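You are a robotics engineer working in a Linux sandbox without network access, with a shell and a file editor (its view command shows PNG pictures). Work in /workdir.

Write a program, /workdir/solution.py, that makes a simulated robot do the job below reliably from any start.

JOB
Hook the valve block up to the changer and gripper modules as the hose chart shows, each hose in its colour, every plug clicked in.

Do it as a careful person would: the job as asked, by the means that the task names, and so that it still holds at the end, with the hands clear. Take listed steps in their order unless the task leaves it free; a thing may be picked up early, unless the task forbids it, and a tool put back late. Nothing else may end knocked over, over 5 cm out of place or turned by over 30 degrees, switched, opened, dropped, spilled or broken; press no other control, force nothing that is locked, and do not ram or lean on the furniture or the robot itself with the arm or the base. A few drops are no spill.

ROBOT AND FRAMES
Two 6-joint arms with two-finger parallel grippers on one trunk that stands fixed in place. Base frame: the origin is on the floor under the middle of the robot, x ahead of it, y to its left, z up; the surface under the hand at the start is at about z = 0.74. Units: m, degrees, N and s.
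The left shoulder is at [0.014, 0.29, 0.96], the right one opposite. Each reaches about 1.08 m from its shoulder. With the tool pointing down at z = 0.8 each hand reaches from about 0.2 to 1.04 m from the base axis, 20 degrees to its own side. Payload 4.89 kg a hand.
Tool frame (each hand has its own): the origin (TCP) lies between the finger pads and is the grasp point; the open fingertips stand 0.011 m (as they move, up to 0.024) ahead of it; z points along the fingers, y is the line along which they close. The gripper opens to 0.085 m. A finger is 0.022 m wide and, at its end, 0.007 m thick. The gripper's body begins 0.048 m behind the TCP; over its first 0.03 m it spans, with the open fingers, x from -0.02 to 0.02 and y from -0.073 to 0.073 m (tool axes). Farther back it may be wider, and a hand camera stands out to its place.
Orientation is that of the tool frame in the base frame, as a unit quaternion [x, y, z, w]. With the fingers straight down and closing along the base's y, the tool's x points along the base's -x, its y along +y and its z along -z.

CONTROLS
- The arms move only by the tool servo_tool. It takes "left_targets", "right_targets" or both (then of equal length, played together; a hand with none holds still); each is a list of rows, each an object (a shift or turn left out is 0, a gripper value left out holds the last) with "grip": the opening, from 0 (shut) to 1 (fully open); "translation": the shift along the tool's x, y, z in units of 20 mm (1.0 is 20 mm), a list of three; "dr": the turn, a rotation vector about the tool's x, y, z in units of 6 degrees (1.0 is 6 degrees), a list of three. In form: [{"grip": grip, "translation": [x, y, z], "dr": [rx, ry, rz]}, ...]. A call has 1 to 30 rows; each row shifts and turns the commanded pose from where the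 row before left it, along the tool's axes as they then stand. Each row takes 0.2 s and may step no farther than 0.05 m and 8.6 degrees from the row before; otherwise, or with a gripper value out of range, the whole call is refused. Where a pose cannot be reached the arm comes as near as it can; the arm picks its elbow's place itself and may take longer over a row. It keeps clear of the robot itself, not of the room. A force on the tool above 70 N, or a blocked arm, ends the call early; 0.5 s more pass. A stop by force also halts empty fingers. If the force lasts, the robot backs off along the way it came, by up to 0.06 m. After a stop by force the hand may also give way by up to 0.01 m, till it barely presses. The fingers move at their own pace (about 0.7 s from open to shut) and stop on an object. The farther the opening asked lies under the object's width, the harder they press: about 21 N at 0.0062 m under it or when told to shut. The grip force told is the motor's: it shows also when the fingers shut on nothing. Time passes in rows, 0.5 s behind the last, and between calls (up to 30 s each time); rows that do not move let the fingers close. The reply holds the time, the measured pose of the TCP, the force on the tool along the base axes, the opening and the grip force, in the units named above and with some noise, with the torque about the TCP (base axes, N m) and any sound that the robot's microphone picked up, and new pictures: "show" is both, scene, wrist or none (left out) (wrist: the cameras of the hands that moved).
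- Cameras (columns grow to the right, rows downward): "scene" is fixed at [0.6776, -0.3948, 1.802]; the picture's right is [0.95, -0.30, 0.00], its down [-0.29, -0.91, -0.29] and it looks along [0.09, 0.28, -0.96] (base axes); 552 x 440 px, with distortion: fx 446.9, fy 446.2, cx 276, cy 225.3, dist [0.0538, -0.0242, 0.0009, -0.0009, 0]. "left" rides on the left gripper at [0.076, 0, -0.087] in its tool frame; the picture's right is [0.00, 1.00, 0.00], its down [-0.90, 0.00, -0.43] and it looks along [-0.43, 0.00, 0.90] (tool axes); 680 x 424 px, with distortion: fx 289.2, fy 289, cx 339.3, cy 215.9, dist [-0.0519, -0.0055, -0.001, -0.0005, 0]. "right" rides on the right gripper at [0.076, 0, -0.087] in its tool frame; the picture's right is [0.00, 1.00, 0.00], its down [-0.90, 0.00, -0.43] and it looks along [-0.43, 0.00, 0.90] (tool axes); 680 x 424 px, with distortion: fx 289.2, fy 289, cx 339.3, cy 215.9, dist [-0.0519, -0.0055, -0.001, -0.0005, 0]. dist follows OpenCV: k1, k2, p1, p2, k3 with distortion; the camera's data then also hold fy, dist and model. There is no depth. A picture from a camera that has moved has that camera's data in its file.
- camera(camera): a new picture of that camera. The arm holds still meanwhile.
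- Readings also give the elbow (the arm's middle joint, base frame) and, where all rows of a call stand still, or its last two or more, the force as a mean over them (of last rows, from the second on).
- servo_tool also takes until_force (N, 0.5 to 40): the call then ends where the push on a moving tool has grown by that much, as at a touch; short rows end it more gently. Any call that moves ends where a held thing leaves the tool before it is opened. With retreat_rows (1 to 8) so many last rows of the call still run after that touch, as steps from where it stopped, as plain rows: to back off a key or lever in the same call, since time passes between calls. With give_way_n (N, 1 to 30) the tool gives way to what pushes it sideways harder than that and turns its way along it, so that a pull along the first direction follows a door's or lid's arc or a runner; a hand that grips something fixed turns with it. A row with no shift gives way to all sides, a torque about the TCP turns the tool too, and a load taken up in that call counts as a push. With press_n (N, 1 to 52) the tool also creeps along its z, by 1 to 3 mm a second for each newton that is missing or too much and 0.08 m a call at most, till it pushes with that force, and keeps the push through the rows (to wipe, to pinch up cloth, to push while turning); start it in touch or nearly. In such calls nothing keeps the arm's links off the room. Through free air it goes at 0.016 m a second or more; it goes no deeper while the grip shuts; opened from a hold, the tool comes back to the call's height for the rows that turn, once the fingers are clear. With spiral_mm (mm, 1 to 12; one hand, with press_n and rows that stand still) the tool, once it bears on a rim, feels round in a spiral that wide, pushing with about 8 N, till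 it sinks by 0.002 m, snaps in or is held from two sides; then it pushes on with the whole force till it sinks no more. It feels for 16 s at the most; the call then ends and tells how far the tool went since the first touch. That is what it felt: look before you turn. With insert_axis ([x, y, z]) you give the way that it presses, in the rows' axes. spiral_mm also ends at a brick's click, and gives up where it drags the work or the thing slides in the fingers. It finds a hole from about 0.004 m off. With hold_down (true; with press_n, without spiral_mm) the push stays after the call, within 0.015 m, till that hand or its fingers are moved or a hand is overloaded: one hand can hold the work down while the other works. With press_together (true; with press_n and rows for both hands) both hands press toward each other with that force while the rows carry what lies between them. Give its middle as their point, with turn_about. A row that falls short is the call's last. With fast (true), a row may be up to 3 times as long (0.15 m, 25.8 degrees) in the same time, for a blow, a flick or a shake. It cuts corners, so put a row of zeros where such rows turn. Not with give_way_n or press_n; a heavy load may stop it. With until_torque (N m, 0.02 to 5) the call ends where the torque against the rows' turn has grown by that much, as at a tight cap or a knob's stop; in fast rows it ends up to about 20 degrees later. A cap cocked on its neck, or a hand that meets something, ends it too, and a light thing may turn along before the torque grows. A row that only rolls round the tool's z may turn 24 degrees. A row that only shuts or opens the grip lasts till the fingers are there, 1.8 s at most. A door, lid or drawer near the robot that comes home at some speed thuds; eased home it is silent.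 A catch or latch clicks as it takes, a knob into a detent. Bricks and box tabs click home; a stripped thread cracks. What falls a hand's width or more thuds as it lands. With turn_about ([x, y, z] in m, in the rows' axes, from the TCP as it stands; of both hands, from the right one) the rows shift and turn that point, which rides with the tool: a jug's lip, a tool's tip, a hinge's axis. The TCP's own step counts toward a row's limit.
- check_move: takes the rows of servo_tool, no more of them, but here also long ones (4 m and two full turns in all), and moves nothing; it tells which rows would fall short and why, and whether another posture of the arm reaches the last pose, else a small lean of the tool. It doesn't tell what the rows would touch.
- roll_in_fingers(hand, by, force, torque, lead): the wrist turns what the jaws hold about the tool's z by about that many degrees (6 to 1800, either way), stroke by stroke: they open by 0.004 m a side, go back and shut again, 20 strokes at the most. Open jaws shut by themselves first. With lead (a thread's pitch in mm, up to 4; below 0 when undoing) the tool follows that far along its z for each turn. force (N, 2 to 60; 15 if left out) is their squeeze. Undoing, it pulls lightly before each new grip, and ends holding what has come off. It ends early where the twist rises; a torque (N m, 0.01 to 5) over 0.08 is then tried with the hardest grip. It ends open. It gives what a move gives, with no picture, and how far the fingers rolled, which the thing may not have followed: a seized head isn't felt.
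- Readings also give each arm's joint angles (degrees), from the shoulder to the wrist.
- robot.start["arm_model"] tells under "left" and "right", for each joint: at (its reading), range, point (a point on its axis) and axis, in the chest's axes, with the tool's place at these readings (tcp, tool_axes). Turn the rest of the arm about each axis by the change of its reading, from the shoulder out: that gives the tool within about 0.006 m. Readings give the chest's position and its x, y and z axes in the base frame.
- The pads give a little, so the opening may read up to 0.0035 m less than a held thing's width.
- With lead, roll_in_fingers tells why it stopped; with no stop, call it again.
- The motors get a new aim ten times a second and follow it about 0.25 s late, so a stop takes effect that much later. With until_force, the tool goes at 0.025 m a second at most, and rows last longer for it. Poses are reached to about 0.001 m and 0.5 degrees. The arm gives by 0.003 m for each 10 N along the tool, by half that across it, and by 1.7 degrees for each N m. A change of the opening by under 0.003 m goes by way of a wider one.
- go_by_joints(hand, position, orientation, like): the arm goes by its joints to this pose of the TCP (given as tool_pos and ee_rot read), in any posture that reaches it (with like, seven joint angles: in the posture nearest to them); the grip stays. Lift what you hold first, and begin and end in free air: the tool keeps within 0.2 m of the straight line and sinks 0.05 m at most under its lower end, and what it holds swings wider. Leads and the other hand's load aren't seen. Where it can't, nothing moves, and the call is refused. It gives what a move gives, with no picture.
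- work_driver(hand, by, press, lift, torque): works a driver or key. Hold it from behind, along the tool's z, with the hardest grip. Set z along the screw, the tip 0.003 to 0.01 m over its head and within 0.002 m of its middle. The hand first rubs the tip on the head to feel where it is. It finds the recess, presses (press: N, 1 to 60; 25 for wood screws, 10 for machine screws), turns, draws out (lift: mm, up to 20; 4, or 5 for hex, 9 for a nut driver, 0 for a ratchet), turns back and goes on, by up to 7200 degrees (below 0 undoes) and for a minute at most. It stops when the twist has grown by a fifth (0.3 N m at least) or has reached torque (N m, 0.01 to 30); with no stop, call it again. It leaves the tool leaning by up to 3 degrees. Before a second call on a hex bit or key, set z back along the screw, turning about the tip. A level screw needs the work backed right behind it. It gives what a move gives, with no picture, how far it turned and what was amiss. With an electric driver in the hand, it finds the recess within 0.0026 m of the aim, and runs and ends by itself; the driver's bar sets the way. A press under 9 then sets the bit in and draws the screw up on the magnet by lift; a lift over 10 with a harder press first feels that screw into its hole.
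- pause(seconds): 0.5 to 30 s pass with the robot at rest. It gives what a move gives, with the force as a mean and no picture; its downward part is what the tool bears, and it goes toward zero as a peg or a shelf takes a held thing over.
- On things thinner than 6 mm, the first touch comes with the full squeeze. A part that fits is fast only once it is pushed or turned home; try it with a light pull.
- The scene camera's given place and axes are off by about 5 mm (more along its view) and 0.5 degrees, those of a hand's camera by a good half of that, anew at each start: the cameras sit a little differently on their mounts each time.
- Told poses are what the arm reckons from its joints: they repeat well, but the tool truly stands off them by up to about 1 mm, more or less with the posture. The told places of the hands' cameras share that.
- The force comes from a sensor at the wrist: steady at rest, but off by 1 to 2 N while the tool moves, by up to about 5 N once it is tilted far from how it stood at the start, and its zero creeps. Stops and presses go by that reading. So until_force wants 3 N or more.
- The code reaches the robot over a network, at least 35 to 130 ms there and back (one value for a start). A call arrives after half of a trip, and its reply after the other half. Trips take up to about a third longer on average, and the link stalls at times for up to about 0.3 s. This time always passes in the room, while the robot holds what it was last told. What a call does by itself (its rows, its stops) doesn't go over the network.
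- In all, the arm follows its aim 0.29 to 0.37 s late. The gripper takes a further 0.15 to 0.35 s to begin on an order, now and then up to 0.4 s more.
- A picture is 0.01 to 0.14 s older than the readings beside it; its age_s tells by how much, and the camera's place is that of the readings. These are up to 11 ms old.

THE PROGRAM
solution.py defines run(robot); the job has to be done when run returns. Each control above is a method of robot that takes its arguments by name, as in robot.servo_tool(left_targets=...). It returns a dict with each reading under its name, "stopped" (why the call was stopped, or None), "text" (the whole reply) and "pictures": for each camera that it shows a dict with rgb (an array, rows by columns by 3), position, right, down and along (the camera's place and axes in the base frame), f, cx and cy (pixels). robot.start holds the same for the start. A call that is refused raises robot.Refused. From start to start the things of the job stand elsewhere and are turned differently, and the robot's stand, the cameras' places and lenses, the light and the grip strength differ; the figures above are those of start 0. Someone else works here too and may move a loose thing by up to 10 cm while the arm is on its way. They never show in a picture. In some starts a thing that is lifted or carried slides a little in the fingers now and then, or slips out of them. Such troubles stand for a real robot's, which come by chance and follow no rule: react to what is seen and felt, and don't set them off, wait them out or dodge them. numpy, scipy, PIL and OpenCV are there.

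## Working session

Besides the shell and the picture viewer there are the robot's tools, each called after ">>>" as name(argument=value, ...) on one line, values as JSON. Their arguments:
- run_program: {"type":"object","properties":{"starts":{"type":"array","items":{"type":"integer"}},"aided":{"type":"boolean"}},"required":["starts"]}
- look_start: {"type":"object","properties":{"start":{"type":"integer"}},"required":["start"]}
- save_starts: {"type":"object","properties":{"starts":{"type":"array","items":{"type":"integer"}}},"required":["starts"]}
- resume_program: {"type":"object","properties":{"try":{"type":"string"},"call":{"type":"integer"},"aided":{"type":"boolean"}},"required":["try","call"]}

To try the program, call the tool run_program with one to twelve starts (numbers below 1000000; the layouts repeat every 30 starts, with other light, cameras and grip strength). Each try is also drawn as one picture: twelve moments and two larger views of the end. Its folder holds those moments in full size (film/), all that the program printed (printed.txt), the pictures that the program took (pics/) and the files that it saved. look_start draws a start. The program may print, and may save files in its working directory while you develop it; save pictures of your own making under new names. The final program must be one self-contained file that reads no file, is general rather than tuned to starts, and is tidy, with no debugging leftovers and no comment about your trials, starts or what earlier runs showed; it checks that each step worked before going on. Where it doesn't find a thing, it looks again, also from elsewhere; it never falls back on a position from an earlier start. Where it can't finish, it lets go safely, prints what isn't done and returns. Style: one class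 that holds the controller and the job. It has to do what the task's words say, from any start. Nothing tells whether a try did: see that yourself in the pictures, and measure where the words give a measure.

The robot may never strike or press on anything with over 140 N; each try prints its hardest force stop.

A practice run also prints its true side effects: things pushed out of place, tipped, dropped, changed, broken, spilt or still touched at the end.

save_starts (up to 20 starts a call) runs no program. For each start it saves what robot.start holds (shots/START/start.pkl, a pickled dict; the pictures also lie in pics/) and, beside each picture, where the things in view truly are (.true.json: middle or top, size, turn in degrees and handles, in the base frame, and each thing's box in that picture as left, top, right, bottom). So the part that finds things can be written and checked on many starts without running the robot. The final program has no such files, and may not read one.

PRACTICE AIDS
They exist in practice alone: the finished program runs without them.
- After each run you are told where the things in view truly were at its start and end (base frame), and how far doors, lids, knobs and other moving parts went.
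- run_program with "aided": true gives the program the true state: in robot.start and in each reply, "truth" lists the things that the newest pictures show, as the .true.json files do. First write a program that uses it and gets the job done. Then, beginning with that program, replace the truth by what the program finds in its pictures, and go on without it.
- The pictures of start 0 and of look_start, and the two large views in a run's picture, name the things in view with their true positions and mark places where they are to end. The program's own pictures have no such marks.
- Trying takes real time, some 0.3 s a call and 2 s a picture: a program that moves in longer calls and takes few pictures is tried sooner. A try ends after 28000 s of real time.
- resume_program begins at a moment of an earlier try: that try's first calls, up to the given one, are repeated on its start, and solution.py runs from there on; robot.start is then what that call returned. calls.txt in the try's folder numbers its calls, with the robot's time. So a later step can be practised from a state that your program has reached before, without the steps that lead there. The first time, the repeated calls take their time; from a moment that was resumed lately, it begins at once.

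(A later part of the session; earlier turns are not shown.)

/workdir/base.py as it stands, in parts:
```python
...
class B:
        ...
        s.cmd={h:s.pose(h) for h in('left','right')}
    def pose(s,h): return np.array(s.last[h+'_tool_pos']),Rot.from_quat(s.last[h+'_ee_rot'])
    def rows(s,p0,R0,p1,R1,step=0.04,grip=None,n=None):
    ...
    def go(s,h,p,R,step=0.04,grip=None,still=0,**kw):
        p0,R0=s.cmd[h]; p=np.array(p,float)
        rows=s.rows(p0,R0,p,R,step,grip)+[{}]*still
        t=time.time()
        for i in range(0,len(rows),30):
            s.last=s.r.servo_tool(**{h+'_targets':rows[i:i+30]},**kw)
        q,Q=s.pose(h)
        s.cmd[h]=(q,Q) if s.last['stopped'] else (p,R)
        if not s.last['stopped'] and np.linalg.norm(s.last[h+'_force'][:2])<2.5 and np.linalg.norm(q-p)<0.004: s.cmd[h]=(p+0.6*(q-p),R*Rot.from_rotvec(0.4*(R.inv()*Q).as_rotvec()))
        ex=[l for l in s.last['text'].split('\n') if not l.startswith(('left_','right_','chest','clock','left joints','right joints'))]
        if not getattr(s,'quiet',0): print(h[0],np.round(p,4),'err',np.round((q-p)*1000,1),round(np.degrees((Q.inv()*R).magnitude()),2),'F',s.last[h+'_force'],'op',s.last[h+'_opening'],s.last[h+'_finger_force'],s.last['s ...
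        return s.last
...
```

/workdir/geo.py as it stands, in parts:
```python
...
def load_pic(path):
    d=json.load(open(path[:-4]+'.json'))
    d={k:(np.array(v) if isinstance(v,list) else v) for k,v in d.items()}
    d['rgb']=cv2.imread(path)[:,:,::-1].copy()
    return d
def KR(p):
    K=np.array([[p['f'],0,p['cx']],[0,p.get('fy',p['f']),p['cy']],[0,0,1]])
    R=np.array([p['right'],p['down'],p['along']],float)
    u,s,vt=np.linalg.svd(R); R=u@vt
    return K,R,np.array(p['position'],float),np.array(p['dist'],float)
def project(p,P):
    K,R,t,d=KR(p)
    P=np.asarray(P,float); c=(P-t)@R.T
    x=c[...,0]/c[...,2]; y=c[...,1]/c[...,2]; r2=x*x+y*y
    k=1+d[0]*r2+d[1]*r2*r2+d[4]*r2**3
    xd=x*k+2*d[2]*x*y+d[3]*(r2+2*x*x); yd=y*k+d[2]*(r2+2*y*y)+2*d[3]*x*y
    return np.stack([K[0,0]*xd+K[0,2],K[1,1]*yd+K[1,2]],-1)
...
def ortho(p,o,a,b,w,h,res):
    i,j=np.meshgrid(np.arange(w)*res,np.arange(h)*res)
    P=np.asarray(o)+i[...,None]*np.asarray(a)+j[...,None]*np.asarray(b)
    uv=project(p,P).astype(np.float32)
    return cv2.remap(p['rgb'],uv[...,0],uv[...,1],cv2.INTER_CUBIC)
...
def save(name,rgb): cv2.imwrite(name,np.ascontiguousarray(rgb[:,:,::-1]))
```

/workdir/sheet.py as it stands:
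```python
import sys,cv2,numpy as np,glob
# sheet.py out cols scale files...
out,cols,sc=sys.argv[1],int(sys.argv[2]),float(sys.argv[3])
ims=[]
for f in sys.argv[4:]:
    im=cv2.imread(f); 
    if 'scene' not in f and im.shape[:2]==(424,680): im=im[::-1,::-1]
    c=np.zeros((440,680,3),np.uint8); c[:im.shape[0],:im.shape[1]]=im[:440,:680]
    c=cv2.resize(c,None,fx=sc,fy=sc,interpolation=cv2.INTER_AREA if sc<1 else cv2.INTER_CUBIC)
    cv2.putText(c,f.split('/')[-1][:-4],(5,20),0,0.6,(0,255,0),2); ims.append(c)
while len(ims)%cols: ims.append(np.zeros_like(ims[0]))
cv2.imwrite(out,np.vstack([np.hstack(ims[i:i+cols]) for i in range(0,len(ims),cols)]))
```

```bash
cd /workdir; ls -la --time-style=full-iso runs/ runs/00[7-9]*/printed.txt runs/01*/printed.txt
```

```text
-rw-r--r--  1 agent agent 1824 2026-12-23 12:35:26.907439817 +0000 runs/007_start1/printed.txt
-rw-r--r--  1 agent agent 2953 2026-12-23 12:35:40.967439185 +0000 runs/007_start19/printed.txt
-rw-r--r--  1 agent agent 2947 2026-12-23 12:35:42.835439102 +0000 runs/007_start21/printed.txt
-rw-r--r--  1 agent agent 2989 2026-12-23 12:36:20.687715613 +0000 runs/007_start4/printed.txt

runs/:
total 40
drwxr-xr-x 10 agent agent 4096 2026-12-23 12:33:01.307446356 +0000 .
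drwxr-xr-x  7 agent agent 4096 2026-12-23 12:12:20.303502088 +0000 ..
drwxr-xr-x  4 agent agent 4096 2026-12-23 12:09:16.975510321 +0000 003_start0
drwxr-xr-x  4 agent agent 4096 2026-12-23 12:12:05.575502749 +0000 004_start0
drwxr-xr-x  4 agent agent 4096 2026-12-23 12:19:38.955482388 +0000 005_start0
drwxr-xr-x  4 agent agent 4096 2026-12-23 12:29:45.287455159 +0000 006_start0
drwxr-xr-x  4 agent agent 4096 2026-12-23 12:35:37.599439337 +0000 007_start1
drwxr-xr-x  4 agent agent 4096 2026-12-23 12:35:52.587438664 +0000 007_start19
drwxr-xr-x  4 agent agent 4096 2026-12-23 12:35:53.955438602 +0000 007_start21
drwxr-xr-x  4 agent agent 4096 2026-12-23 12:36:34.379436787 +0000 007_start4ls: cannot access 'runs/01*/printed.txt': No such file or directory
```

```bash
cd /workdir; ls runs/007_start1/pics/*.png | xargs -n1 basename | tr '\n' ' '; python3 sheet.py tmp/a.png 3 0.8 $(ls runs/007_start1/pics/*.png | tail -n +4 | sed -n '5,16p;19p')
```

```text
000_left.png 000_right.png 000_scene.png 002_left.png 004_left.png 007_right.png 009_right.png 011_left.png 014_left.png 016_left.png 020_right.png 022_right.png 025_right.png 028_right.png 032_left.png 034_left.png 037_left.png 038_scene.png 041_left.png 049_left.png 052_left.png 054_right.png 056_right.png 
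```

View /workdir/tmp/a.png

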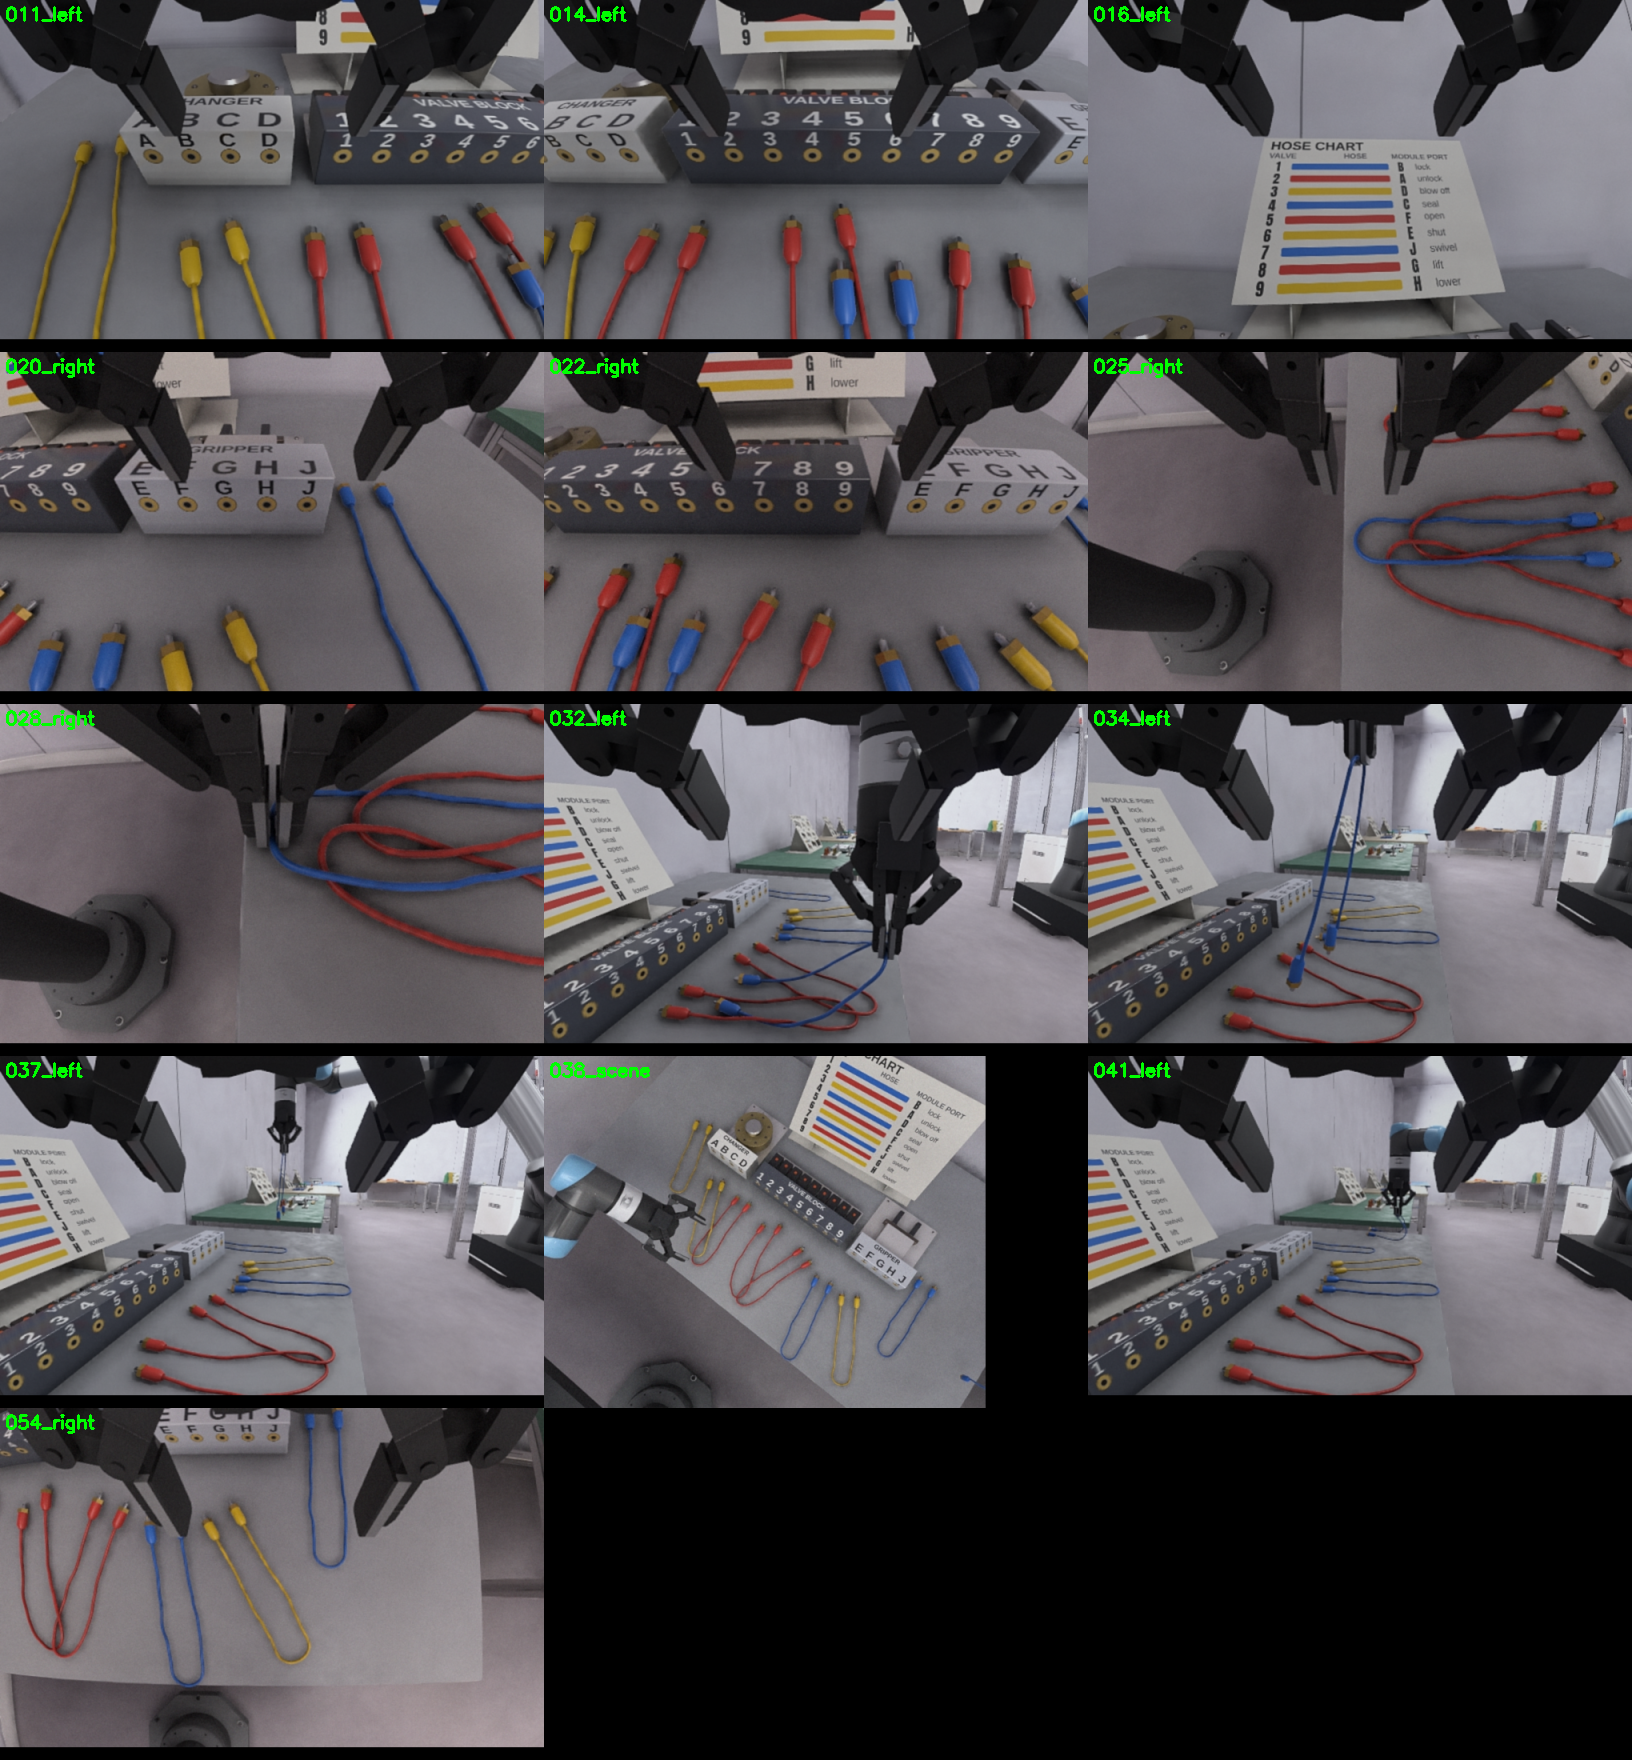

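```bash
cd /workdir; python3 -c "
from geo import *
ims=[]
for i in range(30):
    im=None
    for h in ('left','right'):
        p=load_pic(f'shots/{i}/pics/000_{h}.png')
        a=ortho(p,[0.72,1.0,0.74],[0,-1,0],[-1,0,0],800,100,0.0025)
        if im is None: im=a
        else: im[:,400:]=a[:,400:]
    for y in np.arange(-0.9,0.91,0.1): 
        c=int((1.0-y)/0.0025); cv2.line(im,(c,0),(c,12 if abs(abs(y)-0.6)<0.01 else 5),(255,0,0),1)
    cv2.putText(im,str(i),(5,20),0,0.7,(255,255,255),2)
    ims.append(im)
save('tmp/a.png',np.vstack([np.hstack(ims[i:i+2]) for i in range(0,30,2)]))
"

```

```text
(no output)
```

View /workdir/tmp/a.png

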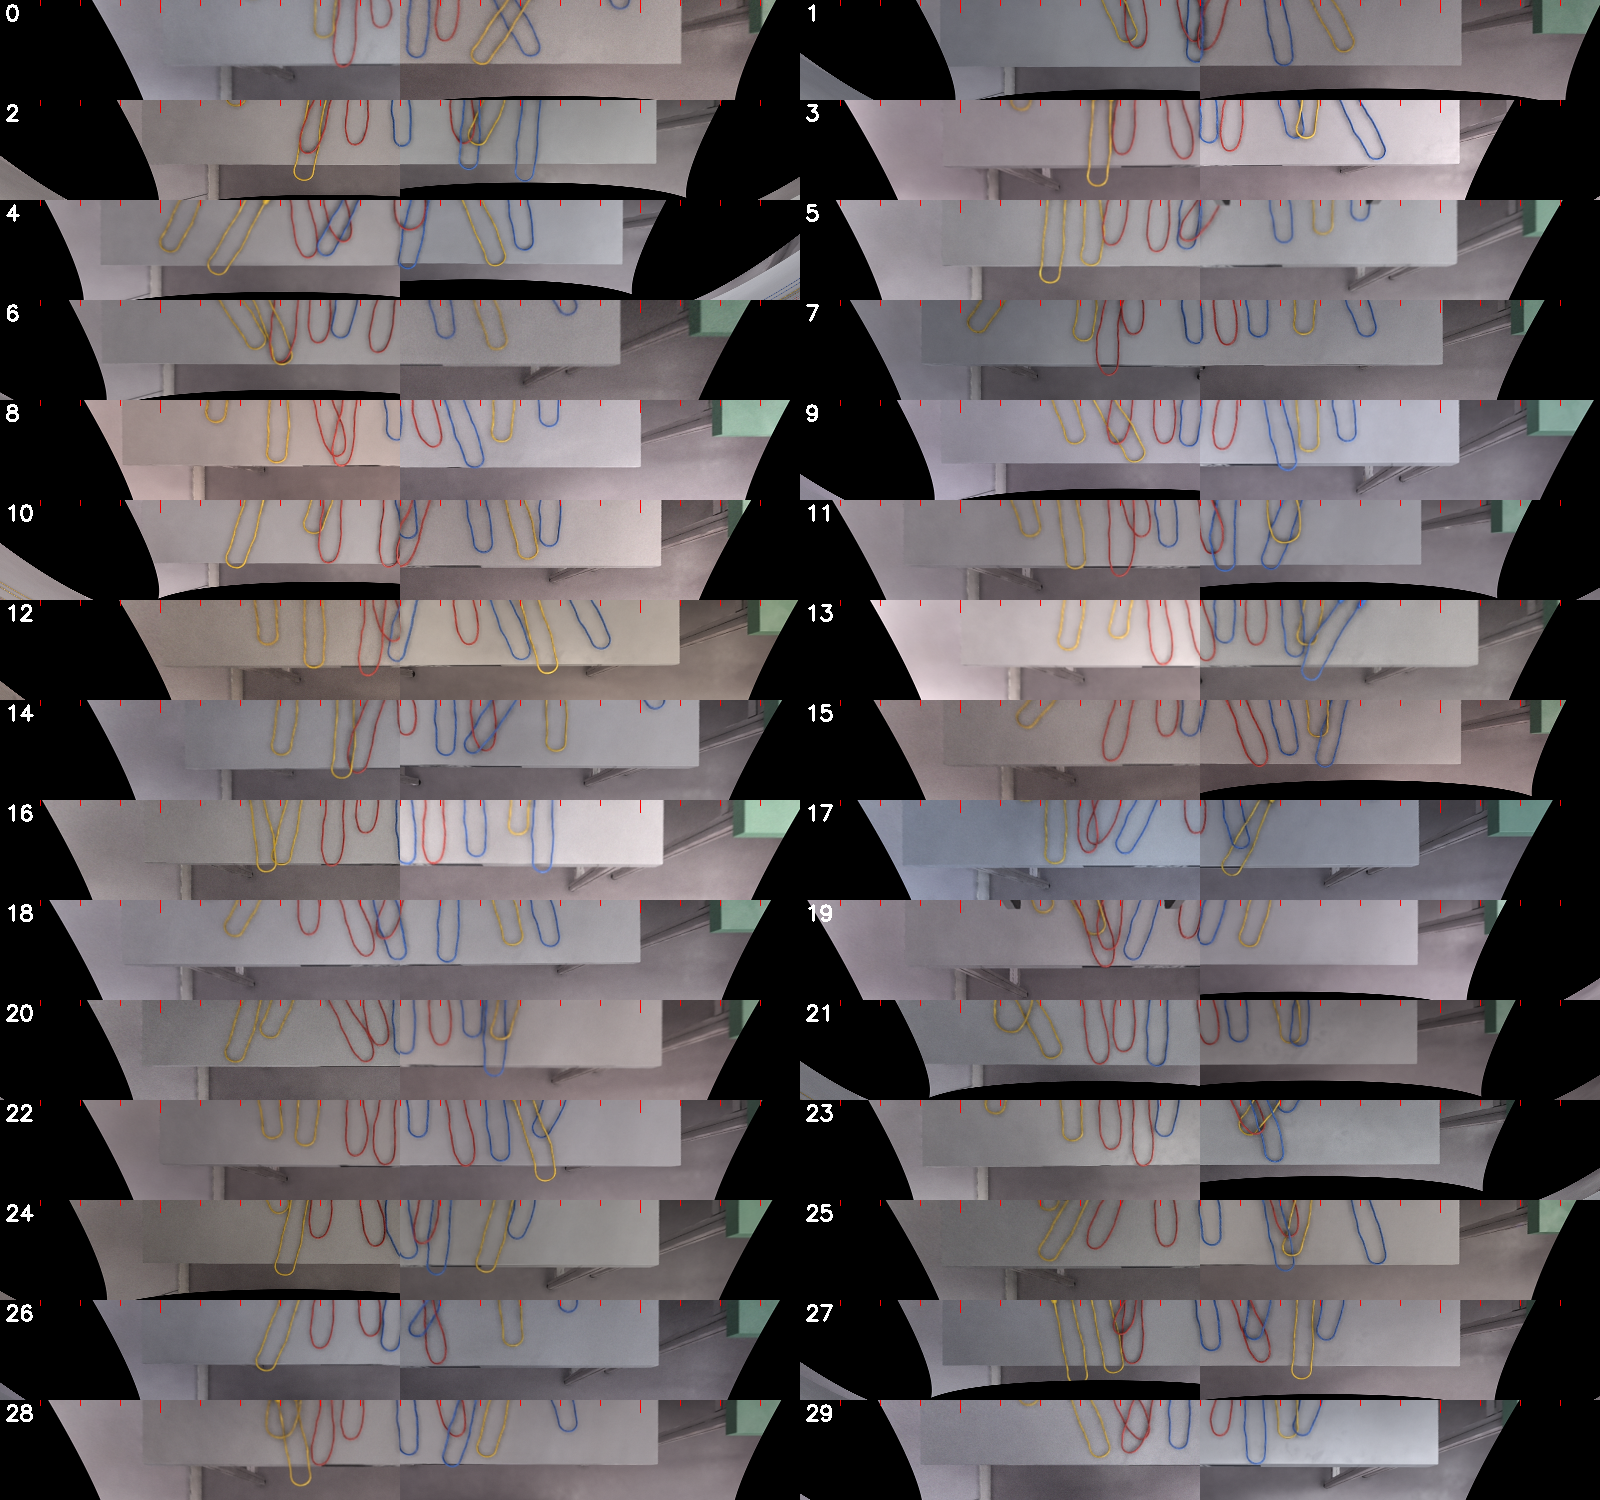

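```bash
cd /workdir; ls runs/007_start1/film; python3 -c "
import cv2,glob,numpy as np
fs=sorted(glob.glob('runs/007_start1/film/*'))
ims=[cv2.imread(f) for f in fs]; print([i.shape for i in ims])
a=cv2.imread('runs/007_start1/pics/041_left.png')[::-1,::-1][120:300,300:480]
a=cv2.resize(a,(480,480),interpolation=cv2.INTER_CUBIC)
ims=[cv2.resize(i,(600,480)) for i in ims[8:10]]
cv2.imwrite('tmp/a.png',np.hstack(ims+[a]))
"
```

```text
00_0s.png
01_5s.png
02_11s.png
03_16s.png
04_25s.png
05_31s.png
06_42s.png
07_47s.png
08_53s.png
09_58s.png
10_63s.png
11_63s.png
[(400, 640, 3), (400, 640, 3), (400, 640, 3), (400, 640, 3), (400, 640, 3), (400, 640, 3), (400, 640, 3), (400, 640, 3), (400, 640, 3), (400, 640, 3), (400, 640, 3), (400, 640, 3)]
```

View /workdir/tmp/a.png

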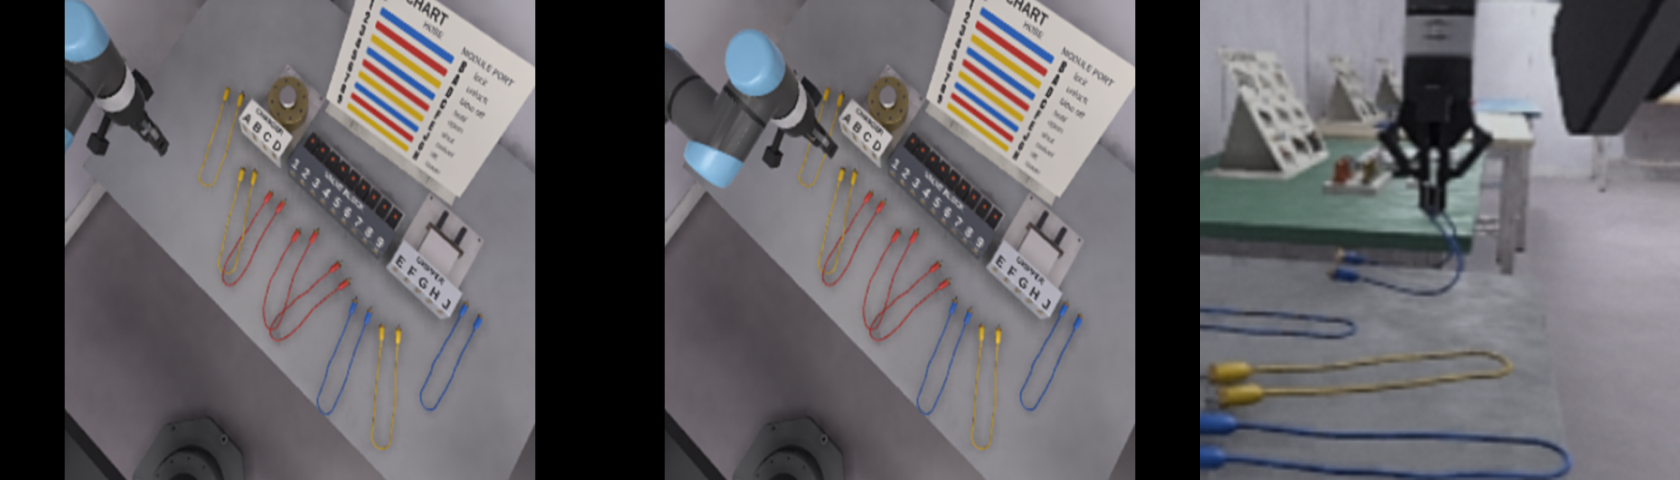

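```bash
cd /workdir; cat > t_cal.py <<'EOF'
from geo import *
import pickle,sys,time
from scipy.spatial.transform import Rotation as Rot
from scipy.optimize import least_squares
from scipy.ndimage import map_coordinates, gaussian_filter
def edges(w,tip=0.011,hx=0.011,th=0.007,L=0.0375):
    # points, step toward the lighter side
    P=[];N=[];ID=[]
    for s in(1,-1):
        for z in np.linspace(tip-0.034,tip-0.004,14): P.append((hx,s*w,z));N.append((0,s,0));ID.append(0)
        for x in np.linspace(-hx+0.003,hx-0.003,10): P.append((x,s*w,tip));N.append((0,0,1));ID.append(1)
        for z in np.linspace(tip-0.030,tip-0.004,12): P.append((-hx,s*w,z));N.append((-1,0,0));ID.append(2)
        for y in np.linspace(0.002,0.005,3): P.append((hx,s*(w+y),tip-L));N.append((0,0,1));ID.append(3)
        for z in np.linspace(tip-0.034,tip-0.012,8): P.append((hx,s*(w+th),z));N.append((0,-s,0));ID.append(4)
    return np.array(P),np.array(N,float),np.array(ID)
def camtool(p,pos,q):
    K,R,t,d=KR(p); T=Rot.from_quat(q).as_matrix()
    return R@T, T.T@(t-pos)
def proj(p,R,t,P):
    q=dict(p); q.update(right=R[0],down=R[1],along=R[2],position=t); return project(q,P)
if __name__=='__main__':
  ims=[]
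  for i in (1,4,19,21):
    s=pickle.load(open(f'shots/{i}/start.pkl','rb'))
    h='left'; p=s['pictures'][h]
    R,t=camtool(p,np.array(s[h+'_tool_pos']),s[h+'_ee_rot']); print(R.round(4),t.round(4))
    P,N,ID=edges(s[h+'_opening']/2)
    uv=proj(p,R,t,P)
    im=cv2.imread(f'runs/007_start{i}/pics/002_left.png')
    im=(255*(im/255.)**0.6).astype(np.uint8)
    S=5
    big=cv2.resize(im,None,fx=S,fy=S,interpolation=cv2.INTER_CUBIC)
    for u,v in uv: cv2.circle(big,(int((u+.5)*S),int((v+.5)*S)),2,(0,0,255),-1)
    ims.append(np.hstack([big[245*S:370*S,170*S:255*S],big[245*S:370*S,430*S:515*S]]))
  cv2.imwrite('tmp/a.png',np.vstack([np.hstack(ims[:2]),np.hstack(ims[2:])]))
EOF
python3 t_cal.py; ls runs/007_start4/pics | head -20 | tr '\n' ' '
```

```text
[[ 1.800e-03  1.000e+00  2.000e-04]
 [-9.028e-01  1.700e-03 -4.301e-01]
 [-4.301e-01  6.000e-04  9.028e-01]] [ 0.0767 -0.0003 -0.0864]
[[-6.000e-04  1.000e+00  3.000e-04]
 [-9.025e-01 -4.000e-04 -4.306e-01]
 [-4.306e-01 -5.000e-04  9.025e-01]] [ 0.0761 -0.0004 -0.0864]
[[ 0.000e+00  1.000e+00 -2.000e-04]
 [-9.025e-01 -0.000e+00 -4.307e-01]
 [-4.307e-01  2.000e-04  9.025e-01]] [ 0.0757  0.0003 -0.0865]
[[-3.000e-04  1.000e+00 -1.000e-03]
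 [-9.027e-01 -7.000e-04 -4.302e-01]
 [-4.302e-01  8.000e-04  9.027e-01]] [ 0.0757 -0.0001 -0.0864]
000_left.json 000_left.png 000_right.json 000_right.png 000_scene.json 000_scene.png 002_left.json 002_left.png 004_left.json 004_left.png 007_right.json 007_right.png 009_right.json 009_right.png 011_left.json 011_left.png 014_left.json 014_left.png 016_left.json 016_left.png 
```

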